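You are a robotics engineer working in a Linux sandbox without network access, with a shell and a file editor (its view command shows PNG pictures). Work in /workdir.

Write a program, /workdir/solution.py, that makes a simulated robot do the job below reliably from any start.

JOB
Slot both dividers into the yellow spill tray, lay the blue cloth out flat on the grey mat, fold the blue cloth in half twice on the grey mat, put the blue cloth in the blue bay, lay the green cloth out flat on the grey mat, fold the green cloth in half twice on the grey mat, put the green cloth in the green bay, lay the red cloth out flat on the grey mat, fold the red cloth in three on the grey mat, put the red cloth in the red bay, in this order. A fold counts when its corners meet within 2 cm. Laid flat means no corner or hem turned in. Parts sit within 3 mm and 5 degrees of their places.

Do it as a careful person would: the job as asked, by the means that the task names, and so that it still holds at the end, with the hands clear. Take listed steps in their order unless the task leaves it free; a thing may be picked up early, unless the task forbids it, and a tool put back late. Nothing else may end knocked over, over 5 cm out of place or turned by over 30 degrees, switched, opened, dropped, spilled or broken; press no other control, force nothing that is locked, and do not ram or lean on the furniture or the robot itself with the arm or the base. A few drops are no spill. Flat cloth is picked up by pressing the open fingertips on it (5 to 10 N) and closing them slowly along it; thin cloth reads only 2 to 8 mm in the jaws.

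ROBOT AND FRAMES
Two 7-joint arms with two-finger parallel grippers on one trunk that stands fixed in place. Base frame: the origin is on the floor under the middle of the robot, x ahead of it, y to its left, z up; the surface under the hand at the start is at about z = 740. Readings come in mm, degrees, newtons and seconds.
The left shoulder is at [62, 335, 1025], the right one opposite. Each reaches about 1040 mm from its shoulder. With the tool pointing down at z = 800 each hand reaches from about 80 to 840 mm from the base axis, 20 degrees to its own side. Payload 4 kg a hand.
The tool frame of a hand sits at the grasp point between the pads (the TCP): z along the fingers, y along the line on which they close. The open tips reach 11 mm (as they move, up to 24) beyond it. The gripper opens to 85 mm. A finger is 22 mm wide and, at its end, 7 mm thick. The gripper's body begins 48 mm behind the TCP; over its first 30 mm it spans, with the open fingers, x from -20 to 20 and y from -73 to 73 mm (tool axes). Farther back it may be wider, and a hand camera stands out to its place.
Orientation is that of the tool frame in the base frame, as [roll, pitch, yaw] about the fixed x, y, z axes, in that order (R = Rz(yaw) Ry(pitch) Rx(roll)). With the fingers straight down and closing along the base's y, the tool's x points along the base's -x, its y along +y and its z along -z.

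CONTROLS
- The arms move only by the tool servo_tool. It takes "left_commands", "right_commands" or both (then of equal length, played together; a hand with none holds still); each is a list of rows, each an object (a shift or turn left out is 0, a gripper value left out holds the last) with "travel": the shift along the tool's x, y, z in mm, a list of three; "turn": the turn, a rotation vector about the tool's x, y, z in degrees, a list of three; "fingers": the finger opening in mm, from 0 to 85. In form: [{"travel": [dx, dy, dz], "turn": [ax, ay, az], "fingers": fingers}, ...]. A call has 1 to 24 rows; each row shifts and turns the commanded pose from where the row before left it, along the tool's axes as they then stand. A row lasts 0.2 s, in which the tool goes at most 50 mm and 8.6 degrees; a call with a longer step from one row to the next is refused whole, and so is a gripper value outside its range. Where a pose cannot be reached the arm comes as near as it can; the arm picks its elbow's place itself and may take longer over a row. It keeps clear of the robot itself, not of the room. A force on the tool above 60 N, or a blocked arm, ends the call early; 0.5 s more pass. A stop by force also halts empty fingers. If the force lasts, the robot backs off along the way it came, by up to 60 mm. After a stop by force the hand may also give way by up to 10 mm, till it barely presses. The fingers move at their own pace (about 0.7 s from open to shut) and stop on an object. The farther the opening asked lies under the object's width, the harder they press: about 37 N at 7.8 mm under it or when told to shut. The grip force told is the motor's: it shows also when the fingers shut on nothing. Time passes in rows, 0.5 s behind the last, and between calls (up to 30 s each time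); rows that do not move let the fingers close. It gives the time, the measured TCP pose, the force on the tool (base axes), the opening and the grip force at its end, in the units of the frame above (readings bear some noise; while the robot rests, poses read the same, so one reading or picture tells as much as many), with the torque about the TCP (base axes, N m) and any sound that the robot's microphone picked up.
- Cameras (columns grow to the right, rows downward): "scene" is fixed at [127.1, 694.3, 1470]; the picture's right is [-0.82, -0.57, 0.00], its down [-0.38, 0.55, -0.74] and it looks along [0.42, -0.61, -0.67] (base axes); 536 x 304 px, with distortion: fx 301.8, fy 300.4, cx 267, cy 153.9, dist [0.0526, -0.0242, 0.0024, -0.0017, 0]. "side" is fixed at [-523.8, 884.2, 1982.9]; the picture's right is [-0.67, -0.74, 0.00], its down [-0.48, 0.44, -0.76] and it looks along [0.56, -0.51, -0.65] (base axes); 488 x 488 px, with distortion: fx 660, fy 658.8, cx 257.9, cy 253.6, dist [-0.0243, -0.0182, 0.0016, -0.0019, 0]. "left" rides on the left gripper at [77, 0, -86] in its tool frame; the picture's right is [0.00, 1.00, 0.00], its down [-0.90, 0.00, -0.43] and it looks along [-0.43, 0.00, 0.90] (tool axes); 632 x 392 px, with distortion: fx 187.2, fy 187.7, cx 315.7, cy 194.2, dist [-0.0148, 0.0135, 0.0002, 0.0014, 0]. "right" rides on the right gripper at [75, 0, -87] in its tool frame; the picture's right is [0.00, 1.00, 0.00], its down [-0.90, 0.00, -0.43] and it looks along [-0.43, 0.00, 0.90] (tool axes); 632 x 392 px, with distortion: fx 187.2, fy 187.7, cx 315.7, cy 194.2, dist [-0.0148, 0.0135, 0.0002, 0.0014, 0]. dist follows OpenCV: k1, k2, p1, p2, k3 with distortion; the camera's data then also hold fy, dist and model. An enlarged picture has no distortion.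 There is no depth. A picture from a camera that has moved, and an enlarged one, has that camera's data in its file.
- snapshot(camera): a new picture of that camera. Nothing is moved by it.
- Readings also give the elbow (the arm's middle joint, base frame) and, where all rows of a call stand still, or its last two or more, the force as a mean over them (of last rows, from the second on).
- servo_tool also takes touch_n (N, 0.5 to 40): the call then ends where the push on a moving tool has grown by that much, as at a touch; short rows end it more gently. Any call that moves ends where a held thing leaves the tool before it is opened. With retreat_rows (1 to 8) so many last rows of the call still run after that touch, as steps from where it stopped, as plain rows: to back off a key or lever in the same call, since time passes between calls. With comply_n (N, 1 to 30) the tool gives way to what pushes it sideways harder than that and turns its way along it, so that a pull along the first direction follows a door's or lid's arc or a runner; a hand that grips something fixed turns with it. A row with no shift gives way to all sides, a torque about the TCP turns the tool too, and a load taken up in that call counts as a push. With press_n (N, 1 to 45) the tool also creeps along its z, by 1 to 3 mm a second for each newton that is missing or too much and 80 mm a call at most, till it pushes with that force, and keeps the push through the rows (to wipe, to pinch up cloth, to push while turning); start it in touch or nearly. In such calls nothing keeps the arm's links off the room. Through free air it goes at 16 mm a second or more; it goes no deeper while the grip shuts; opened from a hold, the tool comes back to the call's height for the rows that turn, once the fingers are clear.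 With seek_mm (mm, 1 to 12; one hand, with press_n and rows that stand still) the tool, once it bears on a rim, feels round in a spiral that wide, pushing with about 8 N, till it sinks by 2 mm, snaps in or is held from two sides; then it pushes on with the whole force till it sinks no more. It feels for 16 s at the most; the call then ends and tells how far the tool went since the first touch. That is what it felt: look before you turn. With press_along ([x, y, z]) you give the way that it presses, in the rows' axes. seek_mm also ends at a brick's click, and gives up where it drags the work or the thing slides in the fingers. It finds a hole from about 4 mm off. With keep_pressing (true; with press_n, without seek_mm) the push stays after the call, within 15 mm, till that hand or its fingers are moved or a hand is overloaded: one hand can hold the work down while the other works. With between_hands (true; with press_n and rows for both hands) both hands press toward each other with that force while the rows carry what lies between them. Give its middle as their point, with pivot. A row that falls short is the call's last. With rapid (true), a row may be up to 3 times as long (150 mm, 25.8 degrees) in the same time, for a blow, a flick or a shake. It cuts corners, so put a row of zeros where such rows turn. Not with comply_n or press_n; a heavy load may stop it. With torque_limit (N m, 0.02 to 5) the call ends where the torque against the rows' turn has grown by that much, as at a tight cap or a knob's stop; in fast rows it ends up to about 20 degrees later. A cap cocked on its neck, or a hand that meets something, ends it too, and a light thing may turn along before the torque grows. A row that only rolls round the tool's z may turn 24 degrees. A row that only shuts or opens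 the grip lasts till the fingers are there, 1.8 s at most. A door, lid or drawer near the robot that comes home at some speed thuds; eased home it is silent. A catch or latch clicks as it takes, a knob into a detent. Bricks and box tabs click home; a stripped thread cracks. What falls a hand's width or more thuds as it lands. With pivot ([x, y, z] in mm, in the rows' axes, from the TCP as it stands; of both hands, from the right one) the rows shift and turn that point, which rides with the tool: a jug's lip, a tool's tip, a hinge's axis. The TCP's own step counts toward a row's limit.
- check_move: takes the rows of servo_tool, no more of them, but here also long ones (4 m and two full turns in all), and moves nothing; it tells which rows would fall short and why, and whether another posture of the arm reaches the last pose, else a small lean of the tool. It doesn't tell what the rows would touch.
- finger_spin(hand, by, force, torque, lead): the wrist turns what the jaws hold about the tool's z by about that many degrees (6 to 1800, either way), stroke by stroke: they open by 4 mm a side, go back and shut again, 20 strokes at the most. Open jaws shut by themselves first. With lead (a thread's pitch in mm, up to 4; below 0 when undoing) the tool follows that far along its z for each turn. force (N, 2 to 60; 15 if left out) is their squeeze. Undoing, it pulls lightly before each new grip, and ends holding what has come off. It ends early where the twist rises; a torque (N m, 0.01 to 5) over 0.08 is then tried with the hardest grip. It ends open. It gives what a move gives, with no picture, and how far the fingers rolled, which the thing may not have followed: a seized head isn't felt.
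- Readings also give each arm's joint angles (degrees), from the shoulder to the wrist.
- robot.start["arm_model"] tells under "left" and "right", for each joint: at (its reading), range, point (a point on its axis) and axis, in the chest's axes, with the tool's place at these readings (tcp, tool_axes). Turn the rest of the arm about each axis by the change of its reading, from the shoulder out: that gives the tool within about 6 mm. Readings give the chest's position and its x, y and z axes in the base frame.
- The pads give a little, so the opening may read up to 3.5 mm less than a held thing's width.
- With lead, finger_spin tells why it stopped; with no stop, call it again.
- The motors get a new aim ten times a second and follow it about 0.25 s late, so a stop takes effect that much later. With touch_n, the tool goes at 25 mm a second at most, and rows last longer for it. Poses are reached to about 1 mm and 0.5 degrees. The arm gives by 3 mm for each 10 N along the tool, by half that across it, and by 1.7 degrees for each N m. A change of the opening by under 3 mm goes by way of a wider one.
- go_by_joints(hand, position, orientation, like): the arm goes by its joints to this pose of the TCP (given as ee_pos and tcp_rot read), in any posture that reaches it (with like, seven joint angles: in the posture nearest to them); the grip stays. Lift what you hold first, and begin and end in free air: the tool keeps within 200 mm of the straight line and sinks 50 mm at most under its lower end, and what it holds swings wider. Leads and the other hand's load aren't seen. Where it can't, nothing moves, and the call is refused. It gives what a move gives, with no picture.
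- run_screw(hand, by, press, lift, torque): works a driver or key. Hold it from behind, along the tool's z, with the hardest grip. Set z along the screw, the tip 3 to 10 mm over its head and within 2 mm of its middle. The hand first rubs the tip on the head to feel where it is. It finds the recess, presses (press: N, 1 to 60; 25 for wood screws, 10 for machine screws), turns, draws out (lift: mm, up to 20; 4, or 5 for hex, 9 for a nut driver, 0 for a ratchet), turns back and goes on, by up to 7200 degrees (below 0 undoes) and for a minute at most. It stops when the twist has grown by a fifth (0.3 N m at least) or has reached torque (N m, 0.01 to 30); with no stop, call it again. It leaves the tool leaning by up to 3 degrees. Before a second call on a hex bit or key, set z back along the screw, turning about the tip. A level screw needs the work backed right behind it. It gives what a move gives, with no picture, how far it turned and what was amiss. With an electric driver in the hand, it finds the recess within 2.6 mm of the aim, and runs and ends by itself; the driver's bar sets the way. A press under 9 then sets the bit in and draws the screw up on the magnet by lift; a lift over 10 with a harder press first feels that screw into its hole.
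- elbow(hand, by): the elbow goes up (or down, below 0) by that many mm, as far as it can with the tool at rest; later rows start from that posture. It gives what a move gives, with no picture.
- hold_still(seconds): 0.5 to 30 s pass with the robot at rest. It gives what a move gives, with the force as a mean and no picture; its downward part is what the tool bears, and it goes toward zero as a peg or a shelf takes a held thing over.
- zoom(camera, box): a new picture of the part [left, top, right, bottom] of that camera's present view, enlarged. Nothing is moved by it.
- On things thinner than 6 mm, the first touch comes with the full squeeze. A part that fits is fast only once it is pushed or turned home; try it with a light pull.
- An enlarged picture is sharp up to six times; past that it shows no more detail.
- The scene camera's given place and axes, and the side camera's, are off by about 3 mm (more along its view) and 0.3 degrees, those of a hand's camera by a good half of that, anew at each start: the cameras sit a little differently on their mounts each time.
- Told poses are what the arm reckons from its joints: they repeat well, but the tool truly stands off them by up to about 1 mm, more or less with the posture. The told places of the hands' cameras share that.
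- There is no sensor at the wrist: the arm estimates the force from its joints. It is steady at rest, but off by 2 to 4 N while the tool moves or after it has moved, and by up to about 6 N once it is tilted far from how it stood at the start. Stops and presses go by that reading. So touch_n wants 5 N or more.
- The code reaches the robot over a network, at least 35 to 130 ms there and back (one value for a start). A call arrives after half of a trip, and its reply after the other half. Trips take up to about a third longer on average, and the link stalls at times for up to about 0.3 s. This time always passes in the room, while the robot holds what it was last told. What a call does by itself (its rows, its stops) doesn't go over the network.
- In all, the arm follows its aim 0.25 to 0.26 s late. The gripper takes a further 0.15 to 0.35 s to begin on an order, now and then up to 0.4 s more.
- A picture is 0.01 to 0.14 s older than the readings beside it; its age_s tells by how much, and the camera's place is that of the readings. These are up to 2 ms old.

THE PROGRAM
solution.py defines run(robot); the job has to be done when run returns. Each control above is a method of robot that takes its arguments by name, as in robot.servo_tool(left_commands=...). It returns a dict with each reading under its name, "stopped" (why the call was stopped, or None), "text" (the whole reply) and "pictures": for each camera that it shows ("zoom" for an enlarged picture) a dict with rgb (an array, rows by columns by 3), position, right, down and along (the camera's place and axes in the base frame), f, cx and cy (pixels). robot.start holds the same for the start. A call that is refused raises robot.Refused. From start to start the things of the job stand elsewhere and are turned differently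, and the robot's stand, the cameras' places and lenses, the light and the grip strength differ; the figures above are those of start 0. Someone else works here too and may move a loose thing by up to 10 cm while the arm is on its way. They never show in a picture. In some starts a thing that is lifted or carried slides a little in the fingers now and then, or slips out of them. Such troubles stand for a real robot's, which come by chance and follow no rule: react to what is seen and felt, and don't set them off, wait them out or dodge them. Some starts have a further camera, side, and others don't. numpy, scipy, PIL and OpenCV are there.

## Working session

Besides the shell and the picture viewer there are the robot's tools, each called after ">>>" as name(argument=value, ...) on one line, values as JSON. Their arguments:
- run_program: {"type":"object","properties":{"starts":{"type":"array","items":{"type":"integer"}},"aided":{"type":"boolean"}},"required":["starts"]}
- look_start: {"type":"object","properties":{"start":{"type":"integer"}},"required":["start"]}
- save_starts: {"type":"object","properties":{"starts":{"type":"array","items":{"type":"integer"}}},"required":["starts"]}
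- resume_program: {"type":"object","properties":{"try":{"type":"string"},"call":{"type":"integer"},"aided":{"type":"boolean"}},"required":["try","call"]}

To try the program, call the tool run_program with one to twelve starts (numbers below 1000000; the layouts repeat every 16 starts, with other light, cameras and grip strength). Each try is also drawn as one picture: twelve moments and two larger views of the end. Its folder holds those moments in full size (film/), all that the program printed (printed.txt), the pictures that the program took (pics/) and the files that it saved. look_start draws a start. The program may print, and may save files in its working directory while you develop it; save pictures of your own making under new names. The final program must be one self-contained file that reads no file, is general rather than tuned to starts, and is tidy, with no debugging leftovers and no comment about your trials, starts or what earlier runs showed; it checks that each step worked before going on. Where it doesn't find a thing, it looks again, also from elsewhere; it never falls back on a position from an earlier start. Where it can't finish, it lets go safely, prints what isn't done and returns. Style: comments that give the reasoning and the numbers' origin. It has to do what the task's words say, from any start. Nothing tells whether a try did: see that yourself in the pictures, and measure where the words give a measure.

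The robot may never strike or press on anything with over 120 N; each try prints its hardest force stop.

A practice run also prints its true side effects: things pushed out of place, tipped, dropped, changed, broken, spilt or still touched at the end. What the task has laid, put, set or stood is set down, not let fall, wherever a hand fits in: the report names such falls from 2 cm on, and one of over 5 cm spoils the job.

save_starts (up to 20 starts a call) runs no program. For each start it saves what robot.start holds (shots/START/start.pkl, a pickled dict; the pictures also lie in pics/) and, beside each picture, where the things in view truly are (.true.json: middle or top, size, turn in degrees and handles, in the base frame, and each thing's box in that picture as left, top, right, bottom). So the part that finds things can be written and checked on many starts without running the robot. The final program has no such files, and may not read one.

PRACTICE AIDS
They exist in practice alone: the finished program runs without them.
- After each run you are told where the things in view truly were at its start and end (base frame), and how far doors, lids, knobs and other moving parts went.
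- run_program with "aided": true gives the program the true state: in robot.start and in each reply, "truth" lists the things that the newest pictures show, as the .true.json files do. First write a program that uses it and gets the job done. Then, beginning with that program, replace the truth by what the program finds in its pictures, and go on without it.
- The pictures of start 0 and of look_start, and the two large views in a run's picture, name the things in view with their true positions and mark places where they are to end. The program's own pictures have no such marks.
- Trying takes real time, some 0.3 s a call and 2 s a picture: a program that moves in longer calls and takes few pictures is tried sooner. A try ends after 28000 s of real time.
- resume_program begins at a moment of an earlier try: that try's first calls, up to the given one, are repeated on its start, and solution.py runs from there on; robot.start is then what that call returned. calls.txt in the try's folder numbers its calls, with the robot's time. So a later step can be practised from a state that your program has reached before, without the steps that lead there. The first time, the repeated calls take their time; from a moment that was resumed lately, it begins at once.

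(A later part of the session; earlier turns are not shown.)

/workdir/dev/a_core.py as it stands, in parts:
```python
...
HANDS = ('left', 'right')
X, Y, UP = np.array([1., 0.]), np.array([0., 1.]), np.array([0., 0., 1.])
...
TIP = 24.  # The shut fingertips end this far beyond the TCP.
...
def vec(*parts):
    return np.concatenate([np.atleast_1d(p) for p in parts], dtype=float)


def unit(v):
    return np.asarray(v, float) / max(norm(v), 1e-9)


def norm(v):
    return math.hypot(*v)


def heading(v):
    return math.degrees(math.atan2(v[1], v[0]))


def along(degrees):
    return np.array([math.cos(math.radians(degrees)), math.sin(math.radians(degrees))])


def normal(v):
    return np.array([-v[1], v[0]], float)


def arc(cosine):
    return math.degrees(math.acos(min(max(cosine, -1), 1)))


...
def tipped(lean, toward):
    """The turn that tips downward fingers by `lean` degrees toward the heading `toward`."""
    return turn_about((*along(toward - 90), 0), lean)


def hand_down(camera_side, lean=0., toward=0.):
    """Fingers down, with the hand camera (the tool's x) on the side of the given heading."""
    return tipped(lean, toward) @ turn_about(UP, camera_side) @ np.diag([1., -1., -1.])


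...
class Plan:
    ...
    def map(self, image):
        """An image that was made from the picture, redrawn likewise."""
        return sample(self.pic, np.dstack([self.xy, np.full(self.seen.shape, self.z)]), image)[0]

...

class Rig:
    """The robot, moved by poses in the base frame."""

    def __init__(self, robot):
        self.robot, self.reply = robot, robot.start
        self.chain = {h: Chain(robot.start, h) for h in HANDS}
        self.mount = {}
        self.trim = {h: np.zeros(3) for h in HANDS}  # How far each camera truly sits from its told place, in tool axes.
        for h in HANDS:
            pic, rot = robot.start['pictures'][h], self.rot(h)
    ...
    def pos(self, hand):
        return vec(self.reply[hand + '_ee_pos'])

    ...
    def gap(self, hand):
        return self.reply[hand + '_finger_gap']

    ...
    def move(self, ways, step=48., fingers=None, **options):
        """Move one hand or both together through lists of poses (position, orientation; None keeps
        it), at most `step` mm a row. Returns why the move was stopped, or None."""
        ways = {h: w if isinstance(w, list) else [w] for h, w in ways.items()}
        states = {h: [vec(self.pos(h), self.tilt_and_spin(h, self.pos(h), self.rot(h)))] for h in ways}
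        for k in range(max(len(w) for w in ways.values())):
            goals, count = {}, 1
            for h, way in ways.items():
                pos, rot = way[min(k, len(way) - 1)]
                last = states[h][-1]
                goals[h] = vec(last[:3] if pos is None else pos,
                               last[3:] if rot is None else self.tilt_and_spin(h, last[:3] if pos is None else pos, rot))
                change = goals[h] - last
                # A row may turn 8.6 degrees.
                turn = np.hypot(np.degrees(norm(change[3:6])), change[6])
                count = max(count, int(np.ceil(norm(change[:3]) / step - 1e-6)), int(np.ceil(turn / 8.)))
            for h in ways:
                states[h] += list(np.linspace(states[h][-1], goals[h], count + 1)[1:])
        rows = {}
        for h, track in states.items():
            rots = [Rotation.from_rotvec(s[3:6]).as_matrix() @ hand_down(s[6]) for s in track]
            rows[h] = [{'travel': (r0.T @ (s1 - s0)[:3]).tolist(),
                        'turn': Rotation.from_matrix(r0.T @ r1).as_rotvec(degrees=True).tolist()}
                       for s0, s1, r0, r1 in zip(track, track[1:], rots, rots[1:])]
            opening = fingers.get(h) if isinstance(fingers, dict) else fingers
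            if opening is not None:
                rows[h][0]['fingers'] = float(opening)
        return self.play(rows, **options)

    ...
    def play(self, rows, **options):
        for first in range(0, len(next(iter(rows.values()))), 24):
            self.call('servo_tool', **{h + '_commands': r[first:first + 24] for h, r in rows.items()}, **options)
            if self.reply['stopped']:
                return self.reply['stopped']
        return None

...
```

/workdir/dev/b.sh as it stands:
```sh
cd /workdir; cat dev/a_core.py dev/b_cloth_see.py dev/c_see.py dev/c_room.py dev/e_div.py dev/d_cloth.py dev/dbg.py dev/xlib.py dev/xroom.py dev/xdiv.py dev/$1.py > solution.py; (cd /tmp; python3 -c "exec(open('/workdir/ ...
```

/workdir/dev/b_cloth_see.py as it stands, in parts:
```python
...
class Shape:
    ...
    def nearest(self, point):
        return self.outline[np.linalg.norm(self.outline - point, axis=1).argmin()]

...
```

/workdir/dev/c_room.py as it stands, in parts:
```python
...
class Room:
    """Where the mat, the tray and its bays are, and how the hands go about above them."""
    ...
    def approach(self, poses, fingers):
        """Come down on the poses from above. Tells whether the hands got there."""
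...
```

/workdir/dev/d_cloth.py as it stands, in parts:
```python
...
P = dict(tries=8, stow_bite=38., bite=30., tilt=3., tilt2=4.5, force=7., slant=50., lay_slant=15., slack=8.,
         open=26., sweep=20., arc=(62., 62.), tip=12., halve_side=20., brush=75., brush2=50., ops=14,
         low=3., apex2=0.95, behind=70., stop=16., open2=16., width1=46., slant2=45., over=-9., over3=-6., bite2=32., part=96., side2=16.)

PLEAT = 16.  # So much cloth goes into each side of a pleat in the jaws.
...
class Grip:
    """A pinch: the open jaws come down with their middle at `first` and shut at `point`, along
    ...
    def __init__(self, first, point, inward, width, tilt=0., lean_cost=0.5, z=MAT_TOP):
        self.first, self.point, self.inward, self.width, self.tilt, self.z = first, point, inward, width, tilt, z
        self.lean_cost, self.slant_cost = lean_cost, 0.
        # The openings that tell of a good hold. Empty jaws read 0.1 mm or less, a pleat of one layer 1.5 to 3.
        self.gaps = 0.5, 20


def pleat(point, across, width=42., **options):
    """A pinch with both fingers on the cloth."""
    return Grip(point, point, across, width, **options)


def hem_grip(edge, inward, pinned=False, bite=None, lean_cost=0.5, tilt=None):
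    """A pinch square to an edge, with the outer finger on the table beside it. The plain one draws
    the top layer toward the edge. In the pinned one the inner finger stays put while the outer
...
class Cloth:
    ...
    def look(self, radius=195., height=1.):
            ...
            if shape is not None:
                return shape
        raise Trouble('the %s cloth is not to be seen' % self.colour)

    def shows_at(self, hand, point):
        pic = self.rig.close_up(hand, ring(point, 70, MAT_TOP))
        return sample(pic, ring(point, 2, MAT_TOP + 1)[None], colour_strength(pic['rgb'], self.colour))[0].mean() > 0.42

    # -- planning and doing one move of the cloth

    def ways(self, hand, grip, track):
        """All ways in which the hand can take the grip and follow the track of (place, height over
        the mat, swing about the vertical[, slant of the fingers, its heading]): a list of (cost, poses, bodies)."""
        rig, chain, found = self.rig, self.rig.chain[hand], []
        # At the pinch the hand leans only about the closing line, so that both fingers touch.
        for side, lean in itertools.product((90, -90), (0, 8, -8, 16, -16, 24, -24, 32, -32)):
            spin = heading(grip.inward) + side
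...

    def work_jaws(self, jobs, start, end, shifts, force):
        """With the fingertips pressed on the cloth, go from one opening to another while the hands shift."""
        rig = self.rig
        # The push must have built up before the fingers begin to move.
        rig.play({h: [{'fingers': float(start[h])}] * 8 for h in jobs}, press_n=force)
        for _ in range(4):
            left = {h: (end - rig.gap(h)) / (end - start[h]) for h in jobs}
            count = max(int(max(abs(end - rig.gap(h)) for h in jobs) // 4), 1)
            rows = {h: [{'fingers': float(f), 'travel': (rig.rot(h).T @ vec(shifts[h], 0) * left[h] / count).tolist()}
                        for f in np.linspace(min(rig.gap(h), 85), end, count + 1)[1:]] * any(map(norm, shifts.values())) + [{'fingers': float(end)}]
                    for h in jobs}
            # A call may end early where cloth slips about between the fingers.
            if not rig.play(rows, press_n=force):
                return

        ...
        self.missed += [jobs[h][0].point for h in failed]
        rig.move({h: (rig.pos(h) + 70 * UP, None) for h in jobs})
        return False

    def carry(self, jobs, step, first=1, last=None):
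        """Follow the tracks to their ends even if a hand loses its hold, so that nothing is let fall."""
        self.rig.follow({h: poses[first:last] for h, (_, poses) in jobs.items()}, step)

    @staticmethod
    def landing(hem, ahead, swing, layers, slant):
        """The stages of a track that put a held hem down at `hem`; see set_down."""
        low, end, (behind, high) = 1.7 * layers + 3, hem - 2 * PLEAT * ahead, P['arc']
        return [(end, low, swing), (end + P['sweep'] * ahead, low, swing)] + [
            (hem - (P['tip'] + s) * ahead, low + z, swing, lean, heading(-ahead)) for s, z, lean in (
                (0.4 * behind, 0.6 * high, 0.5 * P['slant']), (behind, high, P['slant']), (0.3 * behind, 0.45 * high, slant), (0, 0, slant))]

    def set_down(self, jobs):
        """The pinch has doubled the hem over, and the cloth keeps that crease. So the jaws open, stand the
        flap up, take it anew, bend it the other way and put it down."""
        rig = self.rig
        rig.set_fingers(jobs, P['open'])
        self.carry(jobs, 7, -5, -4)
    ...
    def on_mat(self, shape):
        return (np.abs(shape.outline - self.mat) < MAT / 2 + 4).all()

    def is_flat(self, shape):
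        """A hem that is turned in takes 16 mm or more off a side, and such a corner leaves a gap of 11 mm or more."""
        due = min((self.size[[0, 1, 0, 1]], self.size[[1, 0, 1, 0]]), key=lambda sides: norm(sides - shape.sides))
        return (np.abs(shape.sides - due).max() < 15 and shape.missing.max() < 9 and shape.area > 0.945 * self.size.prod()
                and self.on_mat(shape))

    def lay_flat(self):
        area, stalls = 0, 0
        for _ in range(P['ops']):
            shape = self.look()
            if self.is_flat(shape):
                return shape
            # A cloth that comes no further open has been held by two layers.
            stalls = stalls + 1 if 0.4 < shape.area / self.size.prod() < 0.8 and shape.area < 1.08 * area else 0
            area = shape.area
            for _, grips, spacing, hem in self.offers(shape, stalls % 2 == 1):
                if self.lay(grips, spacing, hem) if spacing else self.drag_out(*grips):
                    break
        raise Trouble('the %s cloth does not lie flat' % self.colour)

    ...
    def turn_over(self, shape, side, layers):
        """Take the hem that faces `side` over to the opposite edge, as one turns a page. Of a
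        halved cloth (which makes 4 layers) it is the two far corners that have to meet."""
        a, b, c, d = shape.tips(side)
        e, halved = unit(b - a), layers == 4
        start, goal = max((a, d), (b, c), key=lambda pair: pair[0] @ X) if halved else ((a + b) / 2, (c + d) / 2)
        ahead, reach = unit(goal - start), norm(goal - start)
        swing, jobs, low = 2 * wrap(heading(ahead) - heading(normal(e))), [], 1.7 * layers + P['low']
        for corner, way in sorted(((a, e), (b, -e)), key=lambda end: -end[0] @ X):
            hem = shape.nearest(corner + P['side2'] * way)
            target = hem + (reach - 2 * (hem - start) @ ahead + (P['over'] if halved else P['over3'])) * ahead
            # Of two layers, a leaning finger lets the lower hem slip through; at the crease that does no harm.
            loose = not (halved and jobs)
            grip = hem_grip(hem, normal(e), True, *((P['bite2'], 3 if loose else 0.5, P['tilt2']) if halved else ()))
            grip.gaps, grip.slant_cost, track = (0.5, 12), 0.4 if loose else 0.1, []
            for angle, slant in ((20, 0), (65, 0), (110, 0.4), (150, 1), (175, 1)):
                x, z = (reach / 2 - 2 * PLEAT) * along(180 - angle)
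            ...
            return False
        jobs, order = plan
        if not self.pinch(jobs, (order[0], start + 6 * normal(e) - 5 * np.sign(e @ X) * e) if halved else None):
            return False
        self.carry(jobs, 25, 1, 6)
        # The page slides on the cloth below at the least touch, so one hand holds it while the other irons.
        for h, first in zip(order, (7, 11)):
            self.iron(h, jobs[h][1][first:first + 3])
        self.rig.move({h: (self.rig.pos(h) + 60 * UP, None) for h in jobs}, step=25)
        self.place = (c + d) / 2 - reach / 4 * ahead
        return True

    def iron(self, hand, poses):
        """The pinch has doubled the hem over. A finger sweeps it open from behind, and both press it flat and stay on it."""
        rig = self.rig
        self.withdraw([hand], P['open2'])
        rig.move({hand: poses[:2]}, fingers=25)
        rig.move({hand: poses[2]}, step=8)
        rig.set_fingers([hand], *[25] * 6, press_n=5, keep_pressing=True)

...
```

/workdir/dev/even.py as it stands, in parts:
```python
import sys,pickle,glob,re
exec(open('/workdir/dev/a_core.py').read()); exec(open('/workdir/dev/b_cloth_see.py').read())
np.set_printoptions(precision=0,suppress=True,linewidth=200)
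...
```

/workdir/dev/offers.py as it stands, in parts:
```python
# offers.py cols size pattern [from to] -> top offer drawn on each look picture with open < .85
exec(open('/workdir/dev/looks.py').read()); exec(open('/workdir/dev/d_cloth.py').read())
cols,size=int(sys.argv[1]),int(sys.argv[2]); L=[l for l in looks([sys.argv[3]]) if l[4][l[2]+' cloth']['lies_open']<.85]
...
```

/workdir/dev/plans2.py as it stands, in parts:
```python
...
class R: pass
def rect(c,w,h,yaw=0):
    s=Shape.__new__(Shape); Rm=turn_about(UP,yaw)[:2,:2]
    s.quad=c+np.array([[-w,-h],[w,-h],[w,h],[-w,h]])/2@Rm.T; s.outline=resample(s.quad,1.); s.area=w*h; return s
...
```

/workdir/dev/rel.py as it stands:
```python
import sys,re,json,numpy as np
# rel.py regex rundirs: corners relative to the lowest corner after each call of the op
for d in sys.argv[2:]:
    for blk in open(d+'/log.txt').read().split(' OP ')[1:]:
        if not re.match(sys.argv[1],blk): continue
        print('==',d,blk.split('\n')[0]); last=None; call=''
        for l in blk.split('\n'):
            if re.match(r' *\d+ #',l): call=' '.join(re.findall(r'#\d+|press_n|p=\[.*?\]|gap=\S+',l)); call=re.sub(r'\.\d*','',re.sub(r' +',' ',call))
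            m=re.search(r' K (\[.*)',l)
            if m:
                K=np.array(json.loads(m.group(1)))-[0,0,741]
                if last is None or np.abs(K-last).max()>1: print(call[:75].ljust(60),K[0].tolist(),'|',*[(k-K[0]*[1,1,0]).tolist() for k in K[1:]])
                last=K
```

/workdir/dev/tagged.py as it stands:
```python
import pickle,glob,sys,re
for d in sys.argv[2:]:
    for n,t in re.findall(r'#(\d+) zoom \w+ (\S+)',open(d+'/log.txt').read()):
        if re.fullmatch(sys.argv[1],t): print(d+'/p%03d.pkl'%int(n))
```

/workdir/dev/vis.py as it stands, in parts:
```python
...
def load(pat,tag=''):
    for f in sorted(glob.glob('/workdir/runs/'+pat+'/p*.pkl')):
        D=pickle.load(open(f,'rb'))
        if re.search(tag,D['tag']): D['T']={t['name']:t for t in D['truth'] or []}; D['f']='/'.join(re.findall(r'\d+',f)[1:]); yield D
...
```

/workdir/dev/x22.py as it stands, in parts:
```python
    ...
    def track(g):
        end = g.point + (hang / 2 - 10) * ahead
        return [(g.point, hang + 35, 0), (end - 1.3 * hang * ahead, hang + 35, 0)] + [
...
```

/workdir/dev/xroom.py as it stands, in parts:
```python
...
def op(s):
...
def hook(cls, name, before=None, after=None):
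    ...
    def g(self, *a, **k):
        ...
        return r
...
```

```bash
cd /workdir; cat dev/plans2.py; cat dev/fake.py; nproc
```

```text
import pickle,sys,time
src=''.join(open('/workdir/dev/%s.py'%n).read() for n in 'a_core b_cloth_see c_see c_room e_div d_cloth'.split())
exec(src); np.set_printoptions(precision=0,suppress=True,linewidth=200)
import json,glob
class R: pass
def rect(c,w,h,yaw=0):
    s=Shape.__new__(Shape); Rm=turn_about(UP,yaw)[:2,:2]
    s.quad=c+np.array([[-w,-h],[w,-h],[w,h],[-w,h]])/2@Rm.T; s.outline=resample(s.quad,1.); s.area=w*h; return s
seen=set()
for n in range(16):
    r=R(); r.start=pickle.load(open('/workdir/shots/%d/start.pkl'%n,'rb')); rig=Rig(r)
    T={t['name']:t for f in glob.glob('/workdir/shots/%d/pics/*.true.json'%n) for t in json.load(open(f))['things']}
    room=Room(rig); room.mat=vec(T['grey mat']['top'][:2]); room.tray=vec(room.mat+(30,-350),0)
    if tuple(room.mat) in seen: continue
    seen.add(tuple(room.mat))
    room.labels={'blue':vec(-85,67),'green':vec(85,67),'red':vec(0,-83)}
    out=[]
    def pinch(self,jobs,*a):
        L=lambda r:round(arc(-r[2,2]))
        out.append(' '.join('%s%s'%(h[0].upper(),[L(p[1]) for p in poses]) for h,(g,poses) in jobs.items()).replace(', ',','))
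        if len(sys.argv)>1:
            for h,(g,poses) in jobs.items(): print(h,[(p+24*r[:,2]-vec(room.mat,741)).round().astype(int).tolist() for p,r in poses])
        return True
    Rig.move=Rig.set_fingers=lambda *a,**k:None; Cloth.pinch=pinch; Cloth.iron=Cloth.carry=Cloth.withdraw=Cloth.set_down=lambda *a:None
    print(room.mat); m=room.mat
    def pinch(self,jobs,*a):
        L=lambda r:round(arc(-r[2,2]))
        out.append(' '.join('%s%2d/%2d'%(h[0].upper(),L(poses[0][1]),round(np.degrees(np.arcsin(-poses[5][1][1,2])))) for h,(g,poses) in jobs.items())); return True
    Cloth.pinch=pinch
    for dy in (-25,0,25):
        line=[]
        for ox in (440,470,500,530,560):
            if ox>m[0]+140 or ox<m[0]-10: line.append(' '*13); continue
            out.clear(); C=Cloth(rig,room,'blue'); C.turn_over(rect(vec(ox-65,m[1]+dy),130,260),-Y,4); line.append(out[0] if out else 'none'.ljust(13))
        print('  dy',str(dy).rjust(3),' | '.join(line))
# kinematic stand-in for catching crashes: replays stored pictures
import pickle,sys,os,glob,numpy as np
from scipy.spatial.transform import Rotation as Ro
class Refused(Exception): pass
class Fake:
    Refused=Refused
    def __init__(s,n,pics):
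        s.start=pickle.load(open(f'/workdir/shots/{n}/start.pkl','rb')); s.pics=[pickle.load(open(p,'rb')) for p in pics]; s.k=0
        s.start['truth']=s.pics[0]['truth']+[t for f in glob.glob(f'/workdir/shots/{n}/pics/*.true.json') for t in __import__('json').load(open(f))['things']]
        s.r={k:v for k,v in s.start.items() if k not in('pictures','truth')}; s.r['text']=''
    def servo_tool(s,left_commands=None,right_commands=None,**k):
        s.r=dict(s.r)
        for h,rows in(('left',left_commands),('right',right_commands)):
            if not rows: continue
            assert len(rows)<=24
            p=np.array(s.r[h+'_ee_pos']);R=Ro.from_euler('xyz',s.r[h+'_tcp_rot'],degrees=True)
            for w in rows:
                t=np.array(w.get('travel',[0,0,0.]));u=np.array(w.get('turn',[0,0,0.]))
                assert np.linalg.norm(t)<=50 and np.linalg.norm(u)<=8.6,(t,u)
                p=p+R.apply(t);R=R*Ro.from_rotvec(u,degrees=True)
                if 'fingers' in w: s.r[h+'_finger_gap']=max(w['fingers'],2)
            s.r[h+'_ee_pos']=p.tolist();s.r[h+'_tcp_rot']=R.as_euler('xyz',degrees=True).tolist()
        return s.r
    def go_by_joints(s,hand,position,orientation,like):
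        s.r=dict(s.r);s.r[hand+'_ee_pos']=position;s.r[hand+'_tcp_rot']=orientation;s.r[hand+'_joint angles']=like;return s.r
    def zoom(s,camera,box):
        D=s.pics[min(s.k,len(s.pics)-1)];s.k+=1
        return dict(s.r,pictures={'zoom':D['pic']},truth=D['truth'])
    def snapshot(s,camera): return dict(s.r,pictures={camera:s.start['pictures'][camera]})
if __name__=='__main__':
    os.chdir('/tmp'); os.makedirs('fake_start1',exist_ok=True); os.chdir('fake_start1')
    G={}; exec(open('/workdir/solution.py').read(),G); G['run'](Fake(int(sys.argv[1]),['/workdir/'+p for p in sys.argv[2:]]))
2
```

```bash
cd /workdir; python3 dev/rel.py foldC runs/046_start9 runs/046_start2 runs/046_start10 | cut -c1-170; python3 dev/tagged.py 'foldA|foldC' runs/046_start2 runs/046_start11 runs/046_start5
```

```text
== runs/046_start9 foldC
#62 p=[479 -9 845] gap=39 p=[351 -69 846] gap=39             [469, 216, 1] | [3, -258, 1] [1, -259, 11] [1, -4, 3]
#66 press_n p=[455 -17 767] gap=2 p=[353 -17 768] gap=5      [469, 216, 1] | [-1, -249, 1] [-3, -233, 18] [3, -9, 1]
#68 p=[452 191 770] gap=2 p=[347 187 772] gap=4              [469, 216, 1] | [-92, -130, 16] [-6, -30, 23] [3, -9, 1]
#69 p=[452 191 770] gap=16                                   [469, 216, 1] | [-92, -130, 16] [-8, -23, 23] [5, -6, 1]
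#70 p=[452 209 791] gap=16                                   [469, 216, 1] | [-92, -130, 16] [-9, -15, 24] [3, -5, 1]
#72 p=[453 131 774] gap=25                                   [469, 216, 1] | [-90, -129, 16] [-8, -14, 22] [3, -5, 1]
#73 p=[452 186 775] gap=25                                   [469, 216, 1] | [-90, -129, 16] [-11, -3, 10] [3, -5, 1]
#74 press_n p=[453 186 770] gap=25                           [469, 216, 1] | [-90, -128, 16] [-12, -2, 5] [4, -5, 2]
#81 p=[452 186 828] gap=25 p=[341 196 861] gap=24            [469, 216, 1] | [-90, -130, 16] [-11, -3, 11] [3, -5, 1]
== runs/046_start2 foldC
#96 p=[589 -81 835] gap=37 p=[369 -81 836] gap=37            [607, -88, 10] | [1, 113, 13] [-254, 94, 10] [-254, -5, 1]
#97 p=[591 -82 765] gap=37 p=[368 -83 765] gap=37            [610, -87, 4] | [-2, 112, 12] [-257, 92, 10] [-257, -7, 1]
#99 press_n p=[591 -68 766] gap=2 p=[369 -66 767] gap=2      [610, -68, 1] | [-2, 92, 13] [-257, 74, 10] [-256, 2, 2]
#100 p=[587 92 766] gap=2 p=[364 81 769 ] gap=2              [605, 77, 8] | [3, -52, 14] [-252, -70, 12] [-255, -12, 11]
#101 p=[586 91 768] gap=16                                   [605, 73, 16] | [4, -47, 14] [-252, -66, 11] [-255, -9, 11]
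#102 p=[586 111 787] gap=16                                  [603, 83, 16] | [7, -51, 13] [-249, -76, 12] [-253, -18, 11]
#105 p=[587 84 773] gap=25                                   [600, 109, 11] | [4, -55, 13] [-246, -102, 12] [-250, -44, 11]
#106 press_n p=[587 85 769] gap=25                           [600, 110, 5] | [4, -55, 13] [-246, -103, 12] [-250, -45, 11]
#107 p=[364 81 769] gap=16                                   [600, 110, 5] | [4, -55, 13] [-247, -102, 10] [-249, -47, 18]
#108 p=[363 100 790] gap=16                                  [600, 110, 5] | [4, -55, 13] [-246, -102, 10] [-251, -38, 15]
#110 p=[366 22 773] gap=25                                   [600, 110, 5] | [4, -55, 13] [-246, -99, 7] [-251, -38, 15]
#111 p=[366 76 774] gap=25                                   [600, 110, 5] | [4, -56, 16] [-247, -62, 4] [-246, -8, 26]
#112 press_n p=[366 76 771] gap=25                           [600, 110, 5] | [4, -56, 16] [-247, -62, 3] [-247, -8, 24]
#113 p=[586 85 827] gap=25 p=[366 76 829] gap=25             [603, 108, 13] | [3, -72, 13] [-250, -74, 3] [-250, -12, 23]
== runs/046_start10 foldC
#57 p=[484 -62 845] gap=40 p=[ 331 -110 844] gap=40          [471, -95, 1] | [-16, 3, 1] [1, 249, 1] [-13, 235, 3]
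#61 press_n p=[457 -70 768] gap=2 p=[357 -67 767] gap=2      [471, -69, 1] | [-21, -22, 3] [-3, 222, 1] [-16, 207, 3]
#63 p=[461 132 773] gap=2 p=[354 128 773] gap=2              [474, 116, 13] | [-97, -73, 25] [-6, 37, 1] [-19, 21, 3]
#64 p=[461 131 773 ] gap=16                                  [472, 119, 23] | [-95, -76, 25] [-4, 34, 1] [-17, 19, 3]
#65 p=[468 148 793] gap=16                                   [472, 131, 19] | [-95, -88, 25] [-4, 22, 1] [-17, 7, 3]
#68 p=[460 126 777 ] gap=25                                  [468, 153, 12] | [-83, -111, 26] [0, 0, 1] [-13, -15, 3]
#69 press_n p=[459 126 771] gap=25                           [466, 154, 5] | [-81, -112, 26] [2, -1, 1] [-12, -14, 3]
#70 p=[354 128 773] gap=15                                   [466, 154, 5] | [-81, -114, 27] [2, -1, 1] [-12, -14, 3]
#71 p=[353 143 796 ] gap=15                                  [466, 154, 5] | [-84, -111, 27] [2, -1, 1] [-12, -14, 3]
#73 p=[356 71 775] gap=24                                    [466, 154, 5] | [-86, -111, 21] [2, -1, 1] [-12, -14, 3]
#74 p=[358 126 774] gap=24                                   [466, 154, 4] | [-90, -68, 26] [2, -1, 1] [-12, -14, 3]
#75 press_n p=[358 127 769] gap=24                           [466, 154, 4] | [-90, -68, 21] [2, -1, 1] [-12, -14, 3]
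#76 p=[458 126 829] gap=25 p=[358 126 827] gap=24            [473, 149, 19] | [-100, -71, 17] [-5, 4, 1] [-19, -9, 3]
== runs/046_start10 foldC
#135 p=[474 -63 847] gap=40 p=[347 -84 847 ] gap=40          [465, -94, 10] | [4, 252, 1] [2, 256, 14] [-9, 15, 3]
#137 p=[447 -86 766] gap=40 p=[346 -83 769] gap=40           [466, -94, 8] | [3, 252, 1] [1, 256, 14] [-9, 15, 3]
#139 press_n p=[447 -69 768] gap=2 p=[348 -67 768] gap=4     [461, -79, 8] | [8, 237, 1] [12, 236, 12] [0, 10, 6]
#141 p=[447 143 771] gap=2 p=[346 141 775] gap=2             [449, 64, 19] | [20, 94, 1] [25, 93, 11] [11, 66, 15]
#142 p=[448 142 771] gap=15                                  [450, 64, 19] | [19, 94, 1] [23, 94, 12] [10, 67, 20]
#143 p=[447 160 792] gap=16                                  [450, 64, 18] | [19, 94, 1] [24, 95, 10] [10, 75, 18]
#145 p=[449 83 775] gap=24                                   [451, 64, 8] | [18, 94, 1] [23, 95, 10] [9, 75, 18]
#146 p=[449 136 775] gap=24                                  [452, 118, 6] | [17, 40, 1] [23, 41, 7] [9, 43, 16]
#147 press_n p=[449 136 772] gap=24                          [452, 117, 4] | [17, 41, 1] [24, 42, 5] [9, 43, 14]
#154 p=[449 136 809] gap=24 p=[341 146 835] gap=24           [455, 126, 33] | [14, 32, 1] [20, 33, 9] [6, 31, 16]
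#155 p=[ 388 108 1029] gap=24 p=[ 404 -315 945] gap=24       [459, 143, 30] | [10, 15, 1] [16, 16, 9] [2, 14, 16]
runs/046_start2/p095.pkl
runs/046_start2/p115.pkl
runs/046_start11/p099.pkl
runs/046_start11/p119.pkl
runs/046_start5/p122.pkl
runs/046_start5/p143.pkl
```

```bash
cd /workdir; cp dev/d_cloth.py dev/old11_d_cloth.py; python3 - <<'E'
import re
p='dev/a_core.py'; s=open(p).read()
s=s.replace('''    @staticmethod
    def body(pose, posture):
        """The forearm, hand and camera, as spheres (x, y, z, radius)."""
        (pos, rot), (_, elbow, wrist) = pose, posture
        links = np.vstack([np.linspace(elbow, wrist, 6), np.linspace(wrist, pos - 142 * rot[:, 2], 4)])
''','''    def body(self, pose, posture):
        """The arm, hand and camera, as spheres (x, y, z, radius)."""
        (pos, rot), (_, elbow, wrist) = pose, posture
        links = np.vstack([np.linspace(self.shoulder, elbow, 8), np.linspace(elbow, wrist, 6), np.linspace(wrist, pos - 142 * rot[:, 2], 4)])
''')
s=s.replace('''            rots = [Rotation.from_rotvec(s[3:6]).as_matrix() @ hand_down(s[6]) for s in track]
            rows[h] = [{'travel': (r0.T @ (s1 - s0)[:3]).tolist(),
                        'turn': Rotation.from_matrix(r0.T @ r1).as_rotvec(degrees=True).tolist()}
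                       for s0, s1, r0, r1 in zip(track, track[1:], rots, rots[1:])]
''','''            rows[h] = rows_through([(s[:3], Rotation.from_rotvec(s[3:6]).as_matrix() @ hand_down(s[6])) for s in track])
''')
s=s.replace('''class Rig:
''','''def rows_through(poses):
    """The rows of servo_tool that lead from each pose to the next."""
    return [{'travel': (r0.T @ (p1 - p0)).tolist(), 'turn': Rotation.from_matrix(r0.T @ r1).as_rotvec(degrees=True).tolist()}
            for (p0, r0), (p1, r1) in zip(poses, poses[1:])]


class Rig:
''')
open(p,'w').write(s)

p='dev/d_cloth.py'; s=open(p).read()
s=s.replace("part=96., side2=16.)","part=96., side2=16., tilt_end=12., far=20., near=12., shift=0.)")
s=s.replace('''        self.gaps = 0.5, 20

''','''        self.gaps = 0.5, 20

    def pose(self, rot, opening):
        """The hand's pose at this opening, if `rot` is its orientation at the full width. The tilt grows as
        the jaws close, so that the outer finger stays on the table and no hem slips through under it."""
        more = min(self.tilt * (self.width + 7) / (opening + 7), max(P['tilt_end'], self.tilt)) - self.tilt
        rot = tipped(more * self.scrapes, heading(self.inward)) @ rot
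        return vec(self.point + (self.first - self.point) * opening / self.width, 0) - TIP * rot[:, 2], rot

''')
s=s.replace("self.lean_cost, self.slant_cost = lean_cost, 0.","self.lean_cost, self.slant_cost, self.scrapes = lean_cost, 0., False")
a=s.index('    def work_jaws'); b=s.index('    def carry')
s=s[:a]+'''    def work_jaws(self, jobs, start, end):
        """With the fingertips pressed on the cloth, go from one share of the grips' widths to another."""
        rig = self.rig
        # The push must have built up before the fingers begin to move.
        rig.play({h: [{'fingers': start * grip.width}] * 8 for h, (grip, _) in jobs.items()}, press_n=P['force'])
        for _ in range(4):
            count = max(int(max(abs(end * grip.width - rig.gap(h)) for h, (grip, _) in jobs.items()) // 4), 1)
            rows = {}
            for h, (grip, poses) in jobs.items():
                openings = np.linspace(min(rig.gap(h), grip.width), end * grip.width, count + 1)
                steps = rows_through([grip.pose(poses[0][1], w) for w in openings])
                rows[h] = [dict(row, fingers=float(w)) for row, w in zip(steps, openings[1:])] * any(
                    norm(g.first - g.point) for g, _ in jobs.values()) + [{'fingers': end * grip.width}]
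            # A call may end early where cloth slips about between the fingers.
            if not rig.play(rows, press_n=P['force']):
                return

    def pinch(self, jobs):
        """Tells whether all hands have a hold."""
        rig = self.rig
        firsts = {h: (poses[0][0] + vec(grip.first - grip.point, 1), poses[0][1]) for h, (grip, poses) in jobs.items()}
        failed = list(jobs)
        if self.room.approach(firsts, {h: grip.width for h, (grip, _) in jobs.items()}):
            self.work_jaws(jobs, 1., 0.)
            failed = [h for h, (grip, _) in jobs.items() if not grip.gaps[0] < rig.gap(h) < grip.gaps[1]]
            if not failed:
                self.missed = []
                return True
            # Opened on the cloth, the fingers draw the pleat out again.
            self.work_jaws(jobs, 0., 0.85)
        self.missed += [jobs[h][0].point for h in failed]
        rig.move({h: (rig.pos(h) + 70 * UP, None) for h in jobs})
        return False

'''+s[b:]
s=s.replace("""        rig.play({h: [{'fingers': start * grip.width}] * 8 for h, (grip, _) in jobs.items()}, press_n=P['force'])""","""        rig.play({h: [{'fingers': start * grip.width}] * 8 for h, (grip, _) in jobs.items()}, press_n=P['force'])""")
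a=s.index('    def shows_at'); b=s.index('    # -- planning and doing')
s=s[:a]+s[b:]

# ironing corners
s=s.replace('''    def lay_flat(self):
        area, stalls = 0, 0
        for _ in range(P['ops']):
            shape = self.look()
            if self.is_flat(shape):
                return shape
''','''    def smooth_corner(self, shape, corner):
        """A corner that is turned in on top is opened by one finger, while the other holds the cloth down behind it."""
        turned_in = shape.nearest(corner) - corner
        inward, width = unit(turned_in), max(2 * norm(turned_in) + 8, 32)
        point = corner + (width + 7) * inward
        grip = Grip(point - width / 2 * inward, point, inward, width, -0.7)
        plan = self.plan([(5 * (h == 'right'), {h: (grip, [])}, h) for h in HANDS])
        if plan and self.room.approach({plan[1]: (plan[0][plan[1]][1][0][0] + 2 * UP, plan[0][plan[1]][1][0][1])}, 0):
            self.work_jaws(plan[0], 0., 1.)
            self.rig.move({plan[1]: (self.rig.pos(plan[1]) + 60 * UP, None)}, step=30)

    def lay_flat(self):
        area, stalls, smoothed = 0, 0, False
        for _ in range(P['ops']):
            shape = self.look()
            ears = shape.quad[(shape.missing > 7) & (shape.missing < 36)]
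            if len(ears) and self.is_spread(shape) and not smoothed:
                for corner in ears:
                    self.smooth_corner(shape, corner)
                smoothed = True
                continue
            smoothed = False
            if self.is_flat(shape):
                return shape
''')
a=s.index('    def is_flat'); b=s.index('    def smooth_corner')
s=s[:a]+'''    def is_spread(self, shape):
        """A hem that is turned in takes 16 mm or more off a side."""
        due = min((self.size[[0, 1, 0, 1]], self.size[[1, 0, 1, 0]]), key=lambda sides: norm(sides - shape.sides))
        return np.abs(shape.sides - due).max() < 15 and shape.area > 0.92 * self.size.prod() and self.on_mat(shape)

    def is_flat(self, shape):
        """A corner that is turned in leaves a gap of 11 mm or more."""
        return self.is_spread(shape) and shape.missing.max() < 9 and shape.area > 0.945 * self.size.prod()

'''+s[b:]

# page turn
a=s.index("        for corner, way in sorted(((a, e), (b, -e))"); b=s.index('        self.rig.move({h: (self.rig.pos(h) + 60 * UP, None) for h in jobs}, step=25)\n        self.place = (c + d)')
s=s[:a]+'''        behind = min(P['behind'], 0.28 * reach)
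        for corner, way in sorted(((a, e), (b, -e)), key=lambda end: end[0] @ X):
            # The nearer end of a halved cloth is its crease; at the farther one the two layers lie loose.
            loose = not halved or len(jobs) == 1
            hem = shape.nearest(corner + (P['side2'] if not halved else P['far'] if loose else P['near']) * way)
            target = hem + (reach - 2 * (hem - start) @ ahead + (P['over'] if halved else P['over3'])) * ahead + halved * P['shift'] * X
            # Of two layers, a leaning finger lets the lower hem slip through; at the crease that does no harm.
            grip = hem_grip(hem, normal(e), True, *((P['bite2'], 3 if loose else 0.5, P['tilt2']) if halved else ()))
            grip.gaps, grip.slant_cost, grip.scrapes, track = (0.5, 12), 0.4 if loose else 0.1, halved, []
            for angle, slant in ((20, 0), (65, 0), (110, 0.4), (150, 1), (175, 1)):
                x, z = (reach / 2 - 2 * PLEAT) * along(180 - angle)
                share = 0.5 + x / reach
                track.append((hem + share * (target - hem), max(P['apex2'] * z, low), swing * share, slant * P['slant2'], heading(-ahead)))
            target = target - (halved and loose) * (P['far'] - 14) * way
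            ironing = [(track[-1][0] + 20 * ahead, 90, *track[-1][2:])] + [
                (target - s * ahead, z, swing) for s, z in ((behind, 45), (behind, low), (P['stop'], low))]
            jobs.append((grip, track + (track[-1:] * 4 + ironing if jobs else ironing + ironing[-1:] * 4)))
        plan = self.plan([(0, dict(zip(order, jobs)), order) for order in (HANDS, HANDS[::-1])])
        if plan is None or not self.pinch(plan[0]):
            return False
        jobs, order = plan
        self.carry(jobs, 25, 1, 6)
        # The page slides on the cloth below at the least touch, so one hand holds it while the other irons.
        for h, first in zip(order, (7, 11)):
            self.iron(h, jobs[h][1][first:first + 3])
'''+s[b:]
open(p,'w').write(s)

p='dev/xroom.py'; s=open(p).read()
s='\n'.join(l for l in s.split('\n') if 'shows_at' not in l)
s+="hook(Cloth, 'smooth_corner', before=lambda s, sh, c: op('smooth%d' % norm(sh.nearest(c) - c)))\n"
open(p,'w').write(s)
p='dev/plans2.py'; s=open(p).read()
s=s.replace("(440,470,500,530,560)","(440,470,500,530,560,585,610)")
open(p,'w').write(s)
E
python3 dev/plans2.py
```

```text
[425.  60.]
  dy -25 L17/15 R32/ 9 | L32/-4 R24/19 | L24/24 R24/11 | L24/29 R24/11 | L32/23 R17/13 |               |              
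  dy   0 L17/16 R32/ 8 | L17/26 R24/10 | L24/25 R17/11 | L24/26 R24/ 2 | L24/30 R17/ 0 |               |              
  dy  25 L17/17 R32/-1 | L17/28 R32/ 0 | L24/27 R17/11 | L24/30 R17/-1 | L24/31 R17/ 3 |               |              
[475.  10.]
  dy -25               | L32/ 0 R17/27 | L32/ 0 R24/21 | L24/23 R24/12 | L32/ 1 R24/13 | L32/22 R17/14 | L32/23 R24/ 5
  dy   0               | L32/-4 R24/20 | L32/ 1 R17/22 | L24/24 R24/12 | L32/ 1 R17/13 | L32/23 R24/ 4 | L32/23 R17/ 5
  dy  25               | L32/-4 R24/19 | L24/24 R24/11 | L24/29 R24/11 | L32/23 R17/13 | L32/24 R17/ 4 | L32/24 R17/ 4
[475. -40.]
  dy -25               | L32/ 5 R24/27 | L32/ 5 R32/20 | none          | L32/ 5 R32/13 | none          | none         
  dy   0               | L32/ 0 R17/28 | L32/ 0 R24/21 | L32/ 0 R32/12 | L32/ 1 R24/13 | L32/ 1 R32/ 4 | L32/ 1 R24/ 5
  dy  25               | L32/ 0 R17/27 | L32/ 0 R24/21 | L24/23 R24/12 | L32/ 1 R24/13 | L32/22 R17/14 | L32/23 R24/ 5
[375. 110.]
  dy -25 L17/17 R32/-1 | L17/28 R32/ 0 | L24/27 R17/11 |               |               |               |              
  dy   0 L17/19 R32/-1 | L24/-4 R24/ 0 | L24/28 R24/ 1 |               |               |               |              
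  dy  25 none          | none          | none          |               |               |               |              
[475.  60.]
  dy -25               | L32/-4 R24/19 | L24/24 R24/11 | L24/29 R24/11 | L32/23 R17/13 | L32/24 R17/ 4 | L32/24 R17/ 4
  dy   0               | L17/26 R24/10 | L24/25 R17/11 | L24/26 R24/ 2 | L24/30 R17/ 0 | R32/33 L17/39 | R32/33 L 9/40
  dy  25               | L17/28 R32/ 0 | L24/27 R17/11 | L32/-4 R17/-1 | L24/31 R17/ 3 | L32/26 R 9/ 3 | R32/29 L17/39
[425. 110.]
  dy -25 L17/17 R32/-1 | L17/28 R32/ 0 | L24/27 R17/11 | L32/-4 R17/-1 | L24/31 R17/ 3 |               |              
  dy   0 L17/19 R32/-1 | L24/-4 R24/ 0 | L24/28 R24/ 1 | L24/31 R24/-6 | L32/27 R17/-6 |               |              
  dy  25 none          | none          | none          | L32/27 R17/-7 | none          |               |              
[425.  10.]
  dy -25 L32/ 0 R 9/34 | L32/ 0 R17/27 | L32/ 0 R24/21 | L24/23 R24/12 | L32/ 1 R24/13 |               |              
  dy   0 L32/-5 R24/19 | L32/-4 R24/20 | L32/ 1 R17/22 | L24/24 R24/12 | L32/ 1 R17/13 |               |              
  dy  25 L17/15 R32/ 9 | L32/-4 R24/19 | L24/24 R24/11 | L24/29 R24/11 | L32/23 R17/13 |               |              
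[425. -40.]
  dy -25 L32/ 5 R17/33 | L32/ 5 R24/27 | L32/ 5 R32/20 | none          | L32/ 5 R32/13 |               |              
  dy   0 L32/ 0 R 9/34 | L32/ 0 R17/28 | L32/ 0 R24/21 | L32/ 0 R32/12 | L32/ 1 R24/13 |               |              
  dy  25 L32/ 0 R 9/34 | L32/ 0 R17/27 | L32/ 0 R24/21 | L24/23 R24/12 | L32/ 1 R24/13 |               |              
```

```bash
cd /workdir; cat > dev/plans3.py <<'E'
exec(open('/workdir/dev/plans2.py').read().split('seen=set()')[0])
r=R(); r.start=pickle.load(open('/workdir/shots/0/start.pkl','rb')); rig=Rig(r)
room=Room(rig); room.mat=vec(425,60); room.tray=vec(room.mat+(30,-350),0)
print(rig.chain['left'].shoulder, rig.chain['left'].lengths)
def plan(self,choices):
    for cost,jobs,order in choices:
        print(order); W=[self.ways(h,*jobs[h]) for h in jobs]
        res=[]
        for a,b in itertools.product(*W):
            cl=list(map(clearance,a[2],b[2])); k=int(np.argmin(cl))
            D=np.linalg.norm(a[2][k][:,None,:3]-b[2][k][:,:3],axis=2)-a[2][k][:,3:]-b[2][k][:,3]
            res.append((round(a[0]+b[0]),[round(arc(-w[1][0][1][2,2])*np.sign(w[1][0][1][0,2])) for w in (a,b)],[int(np.sign(w[1][0][1][0,0])) for w in (a,b)],np.array(cl),np.unravel_index(D.argmin(),D.shape)))
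        for x in sorted([x for x in res if x[3].min()>-15],key=lambda x:x[0])[:6]: print(x[:4],int(x[4][0]),int(x[4][1]))
Cloth.plan=plan
for ox,y in eval(sys.argv[1]):
    print('----',ox,y); Cloth(rig,room,'blue').turn_over(rect(vec(ox-65,y),130,260),-Y,4)
E
python3 dev/plans3.py "[(470,40),(540,40)]"
```

```text
[  60.  330. 1025.] [421. 314. 310.]
---- 470 40
('left', 'right')
(124, [32, -17], [-1, 1], array([77., 77., 77., 76., 14., 13.,  4., 46., 43., -2., 26., 89., 90., 79.])) 12 9
(125, [32, -17], [1, 1], array([ 69.,  69.,  69.,  53.,   9.,   8., -14.,  46.,  11.,  -2.,  12.,  35.,  37.,  38.])) 23 16
(132, [9, -24], [-1, 1], array([ 72.,  72.,  71.,  46.,  25.,  31.,  51., -15.,  -1.,  22.,  24.,  80.,  87.,  78.])) 13 9
(147, [17, -24], [-1, 1], array([75., 75., 75., 73., 28., 31., 40., 20., 29., 19., 20., 82., 87., 79.])) 13 10
(157, [24, -24], [1, 1], array([ 64.,  64.,  64.,  62., -11., -14., -10.,  44.,  42.,  14.,  20.,  46.,  50.,  51.])) 23 21
(158, [24, -24], [-1, 1], array([77., 77., 77., 77., -5., -9., 62., 62., 62., 50., 49., 90., 93., 81.])) 13 10
('right', 'left')
(29, [0, -9], [-1, 1], array([19., 17., 12.,  9., 32., 32., -7., 67., 64., 49., 40., 26., 16., 25.])) 13 4
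---- 540 40
('left', 'right')
(130, [24, -17], [-1, 1], array([75., 75., 75., 73., 43., 43., 35.,  1., 10., 41., 89., 95., 93., 81.])) 13 9
(176, [17, -24], [-1, 1], array([73., 65., 66., 57., 63., 63., 58., 16., 30., 73., 86., 97., 95., 82.])) 13 9
(176, [17, -24], [1, 1], array([44., 44., 44.,  2., 13., 14., 27., 10., 11., 24., 32., 64., 69., 55.])) 22 21
(177, [24, -24], [-1, 1], array([77., 75., 77., 74., 63., 63., 57., 49., 58., 73., 88., 97., 95., 82.])) 13 9
(177, [24, -24], [1, 1], array([64., 64., 64., 39., 13., 14., 26., 29., 29., 26., 34., 64., 69., 57.])) 22 21
(194, [32, -24], [-1, 1], array([80., 80., 80., 76., 62., 21., 56., 74., 81., 73., 80., 98., 95., 82.])) 13 10
('right', 'left')
(9, [9, 0], [-1, 1], array([17., 15.,  9.,  7., 34., 33.,  9., 68., 64., 49., 53., 24., 13., 23.])) 13 11
(30, [0, -9], [-1, 1], array([ 7.,  4., -3., -7., 25., 48.,  5., 67., 64., 49., 40., 16.,  1., 11.])) 13 11
(33, [9, -9], [-1, 1], array([39., 35., 28., 25., 54., 54., -5., 76., 72., 63., 60., 43., 31., 44.])) 13 5
(33, [9, -9], [1, 1], array([-5., -5., -5., -5., -2., -2., -5., 66., 39., 14.,  0., -0.,  0., -0.])) 23 21
(54, [0, -17], [-1, 1], array([ 24.,  22.,  15.,   7.,  43.,  54., -12.,  75.,  72.,  57.,  47.,  25.,  11.,  27.])) 13 5
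(54, [0, -17], [1, 1], array([-10., -10., -10., -10.,  -5.,   4., -12.,  53.,  26.,   6.,  -9.,  -2.,  -4.,  -5.])) 13 5
```

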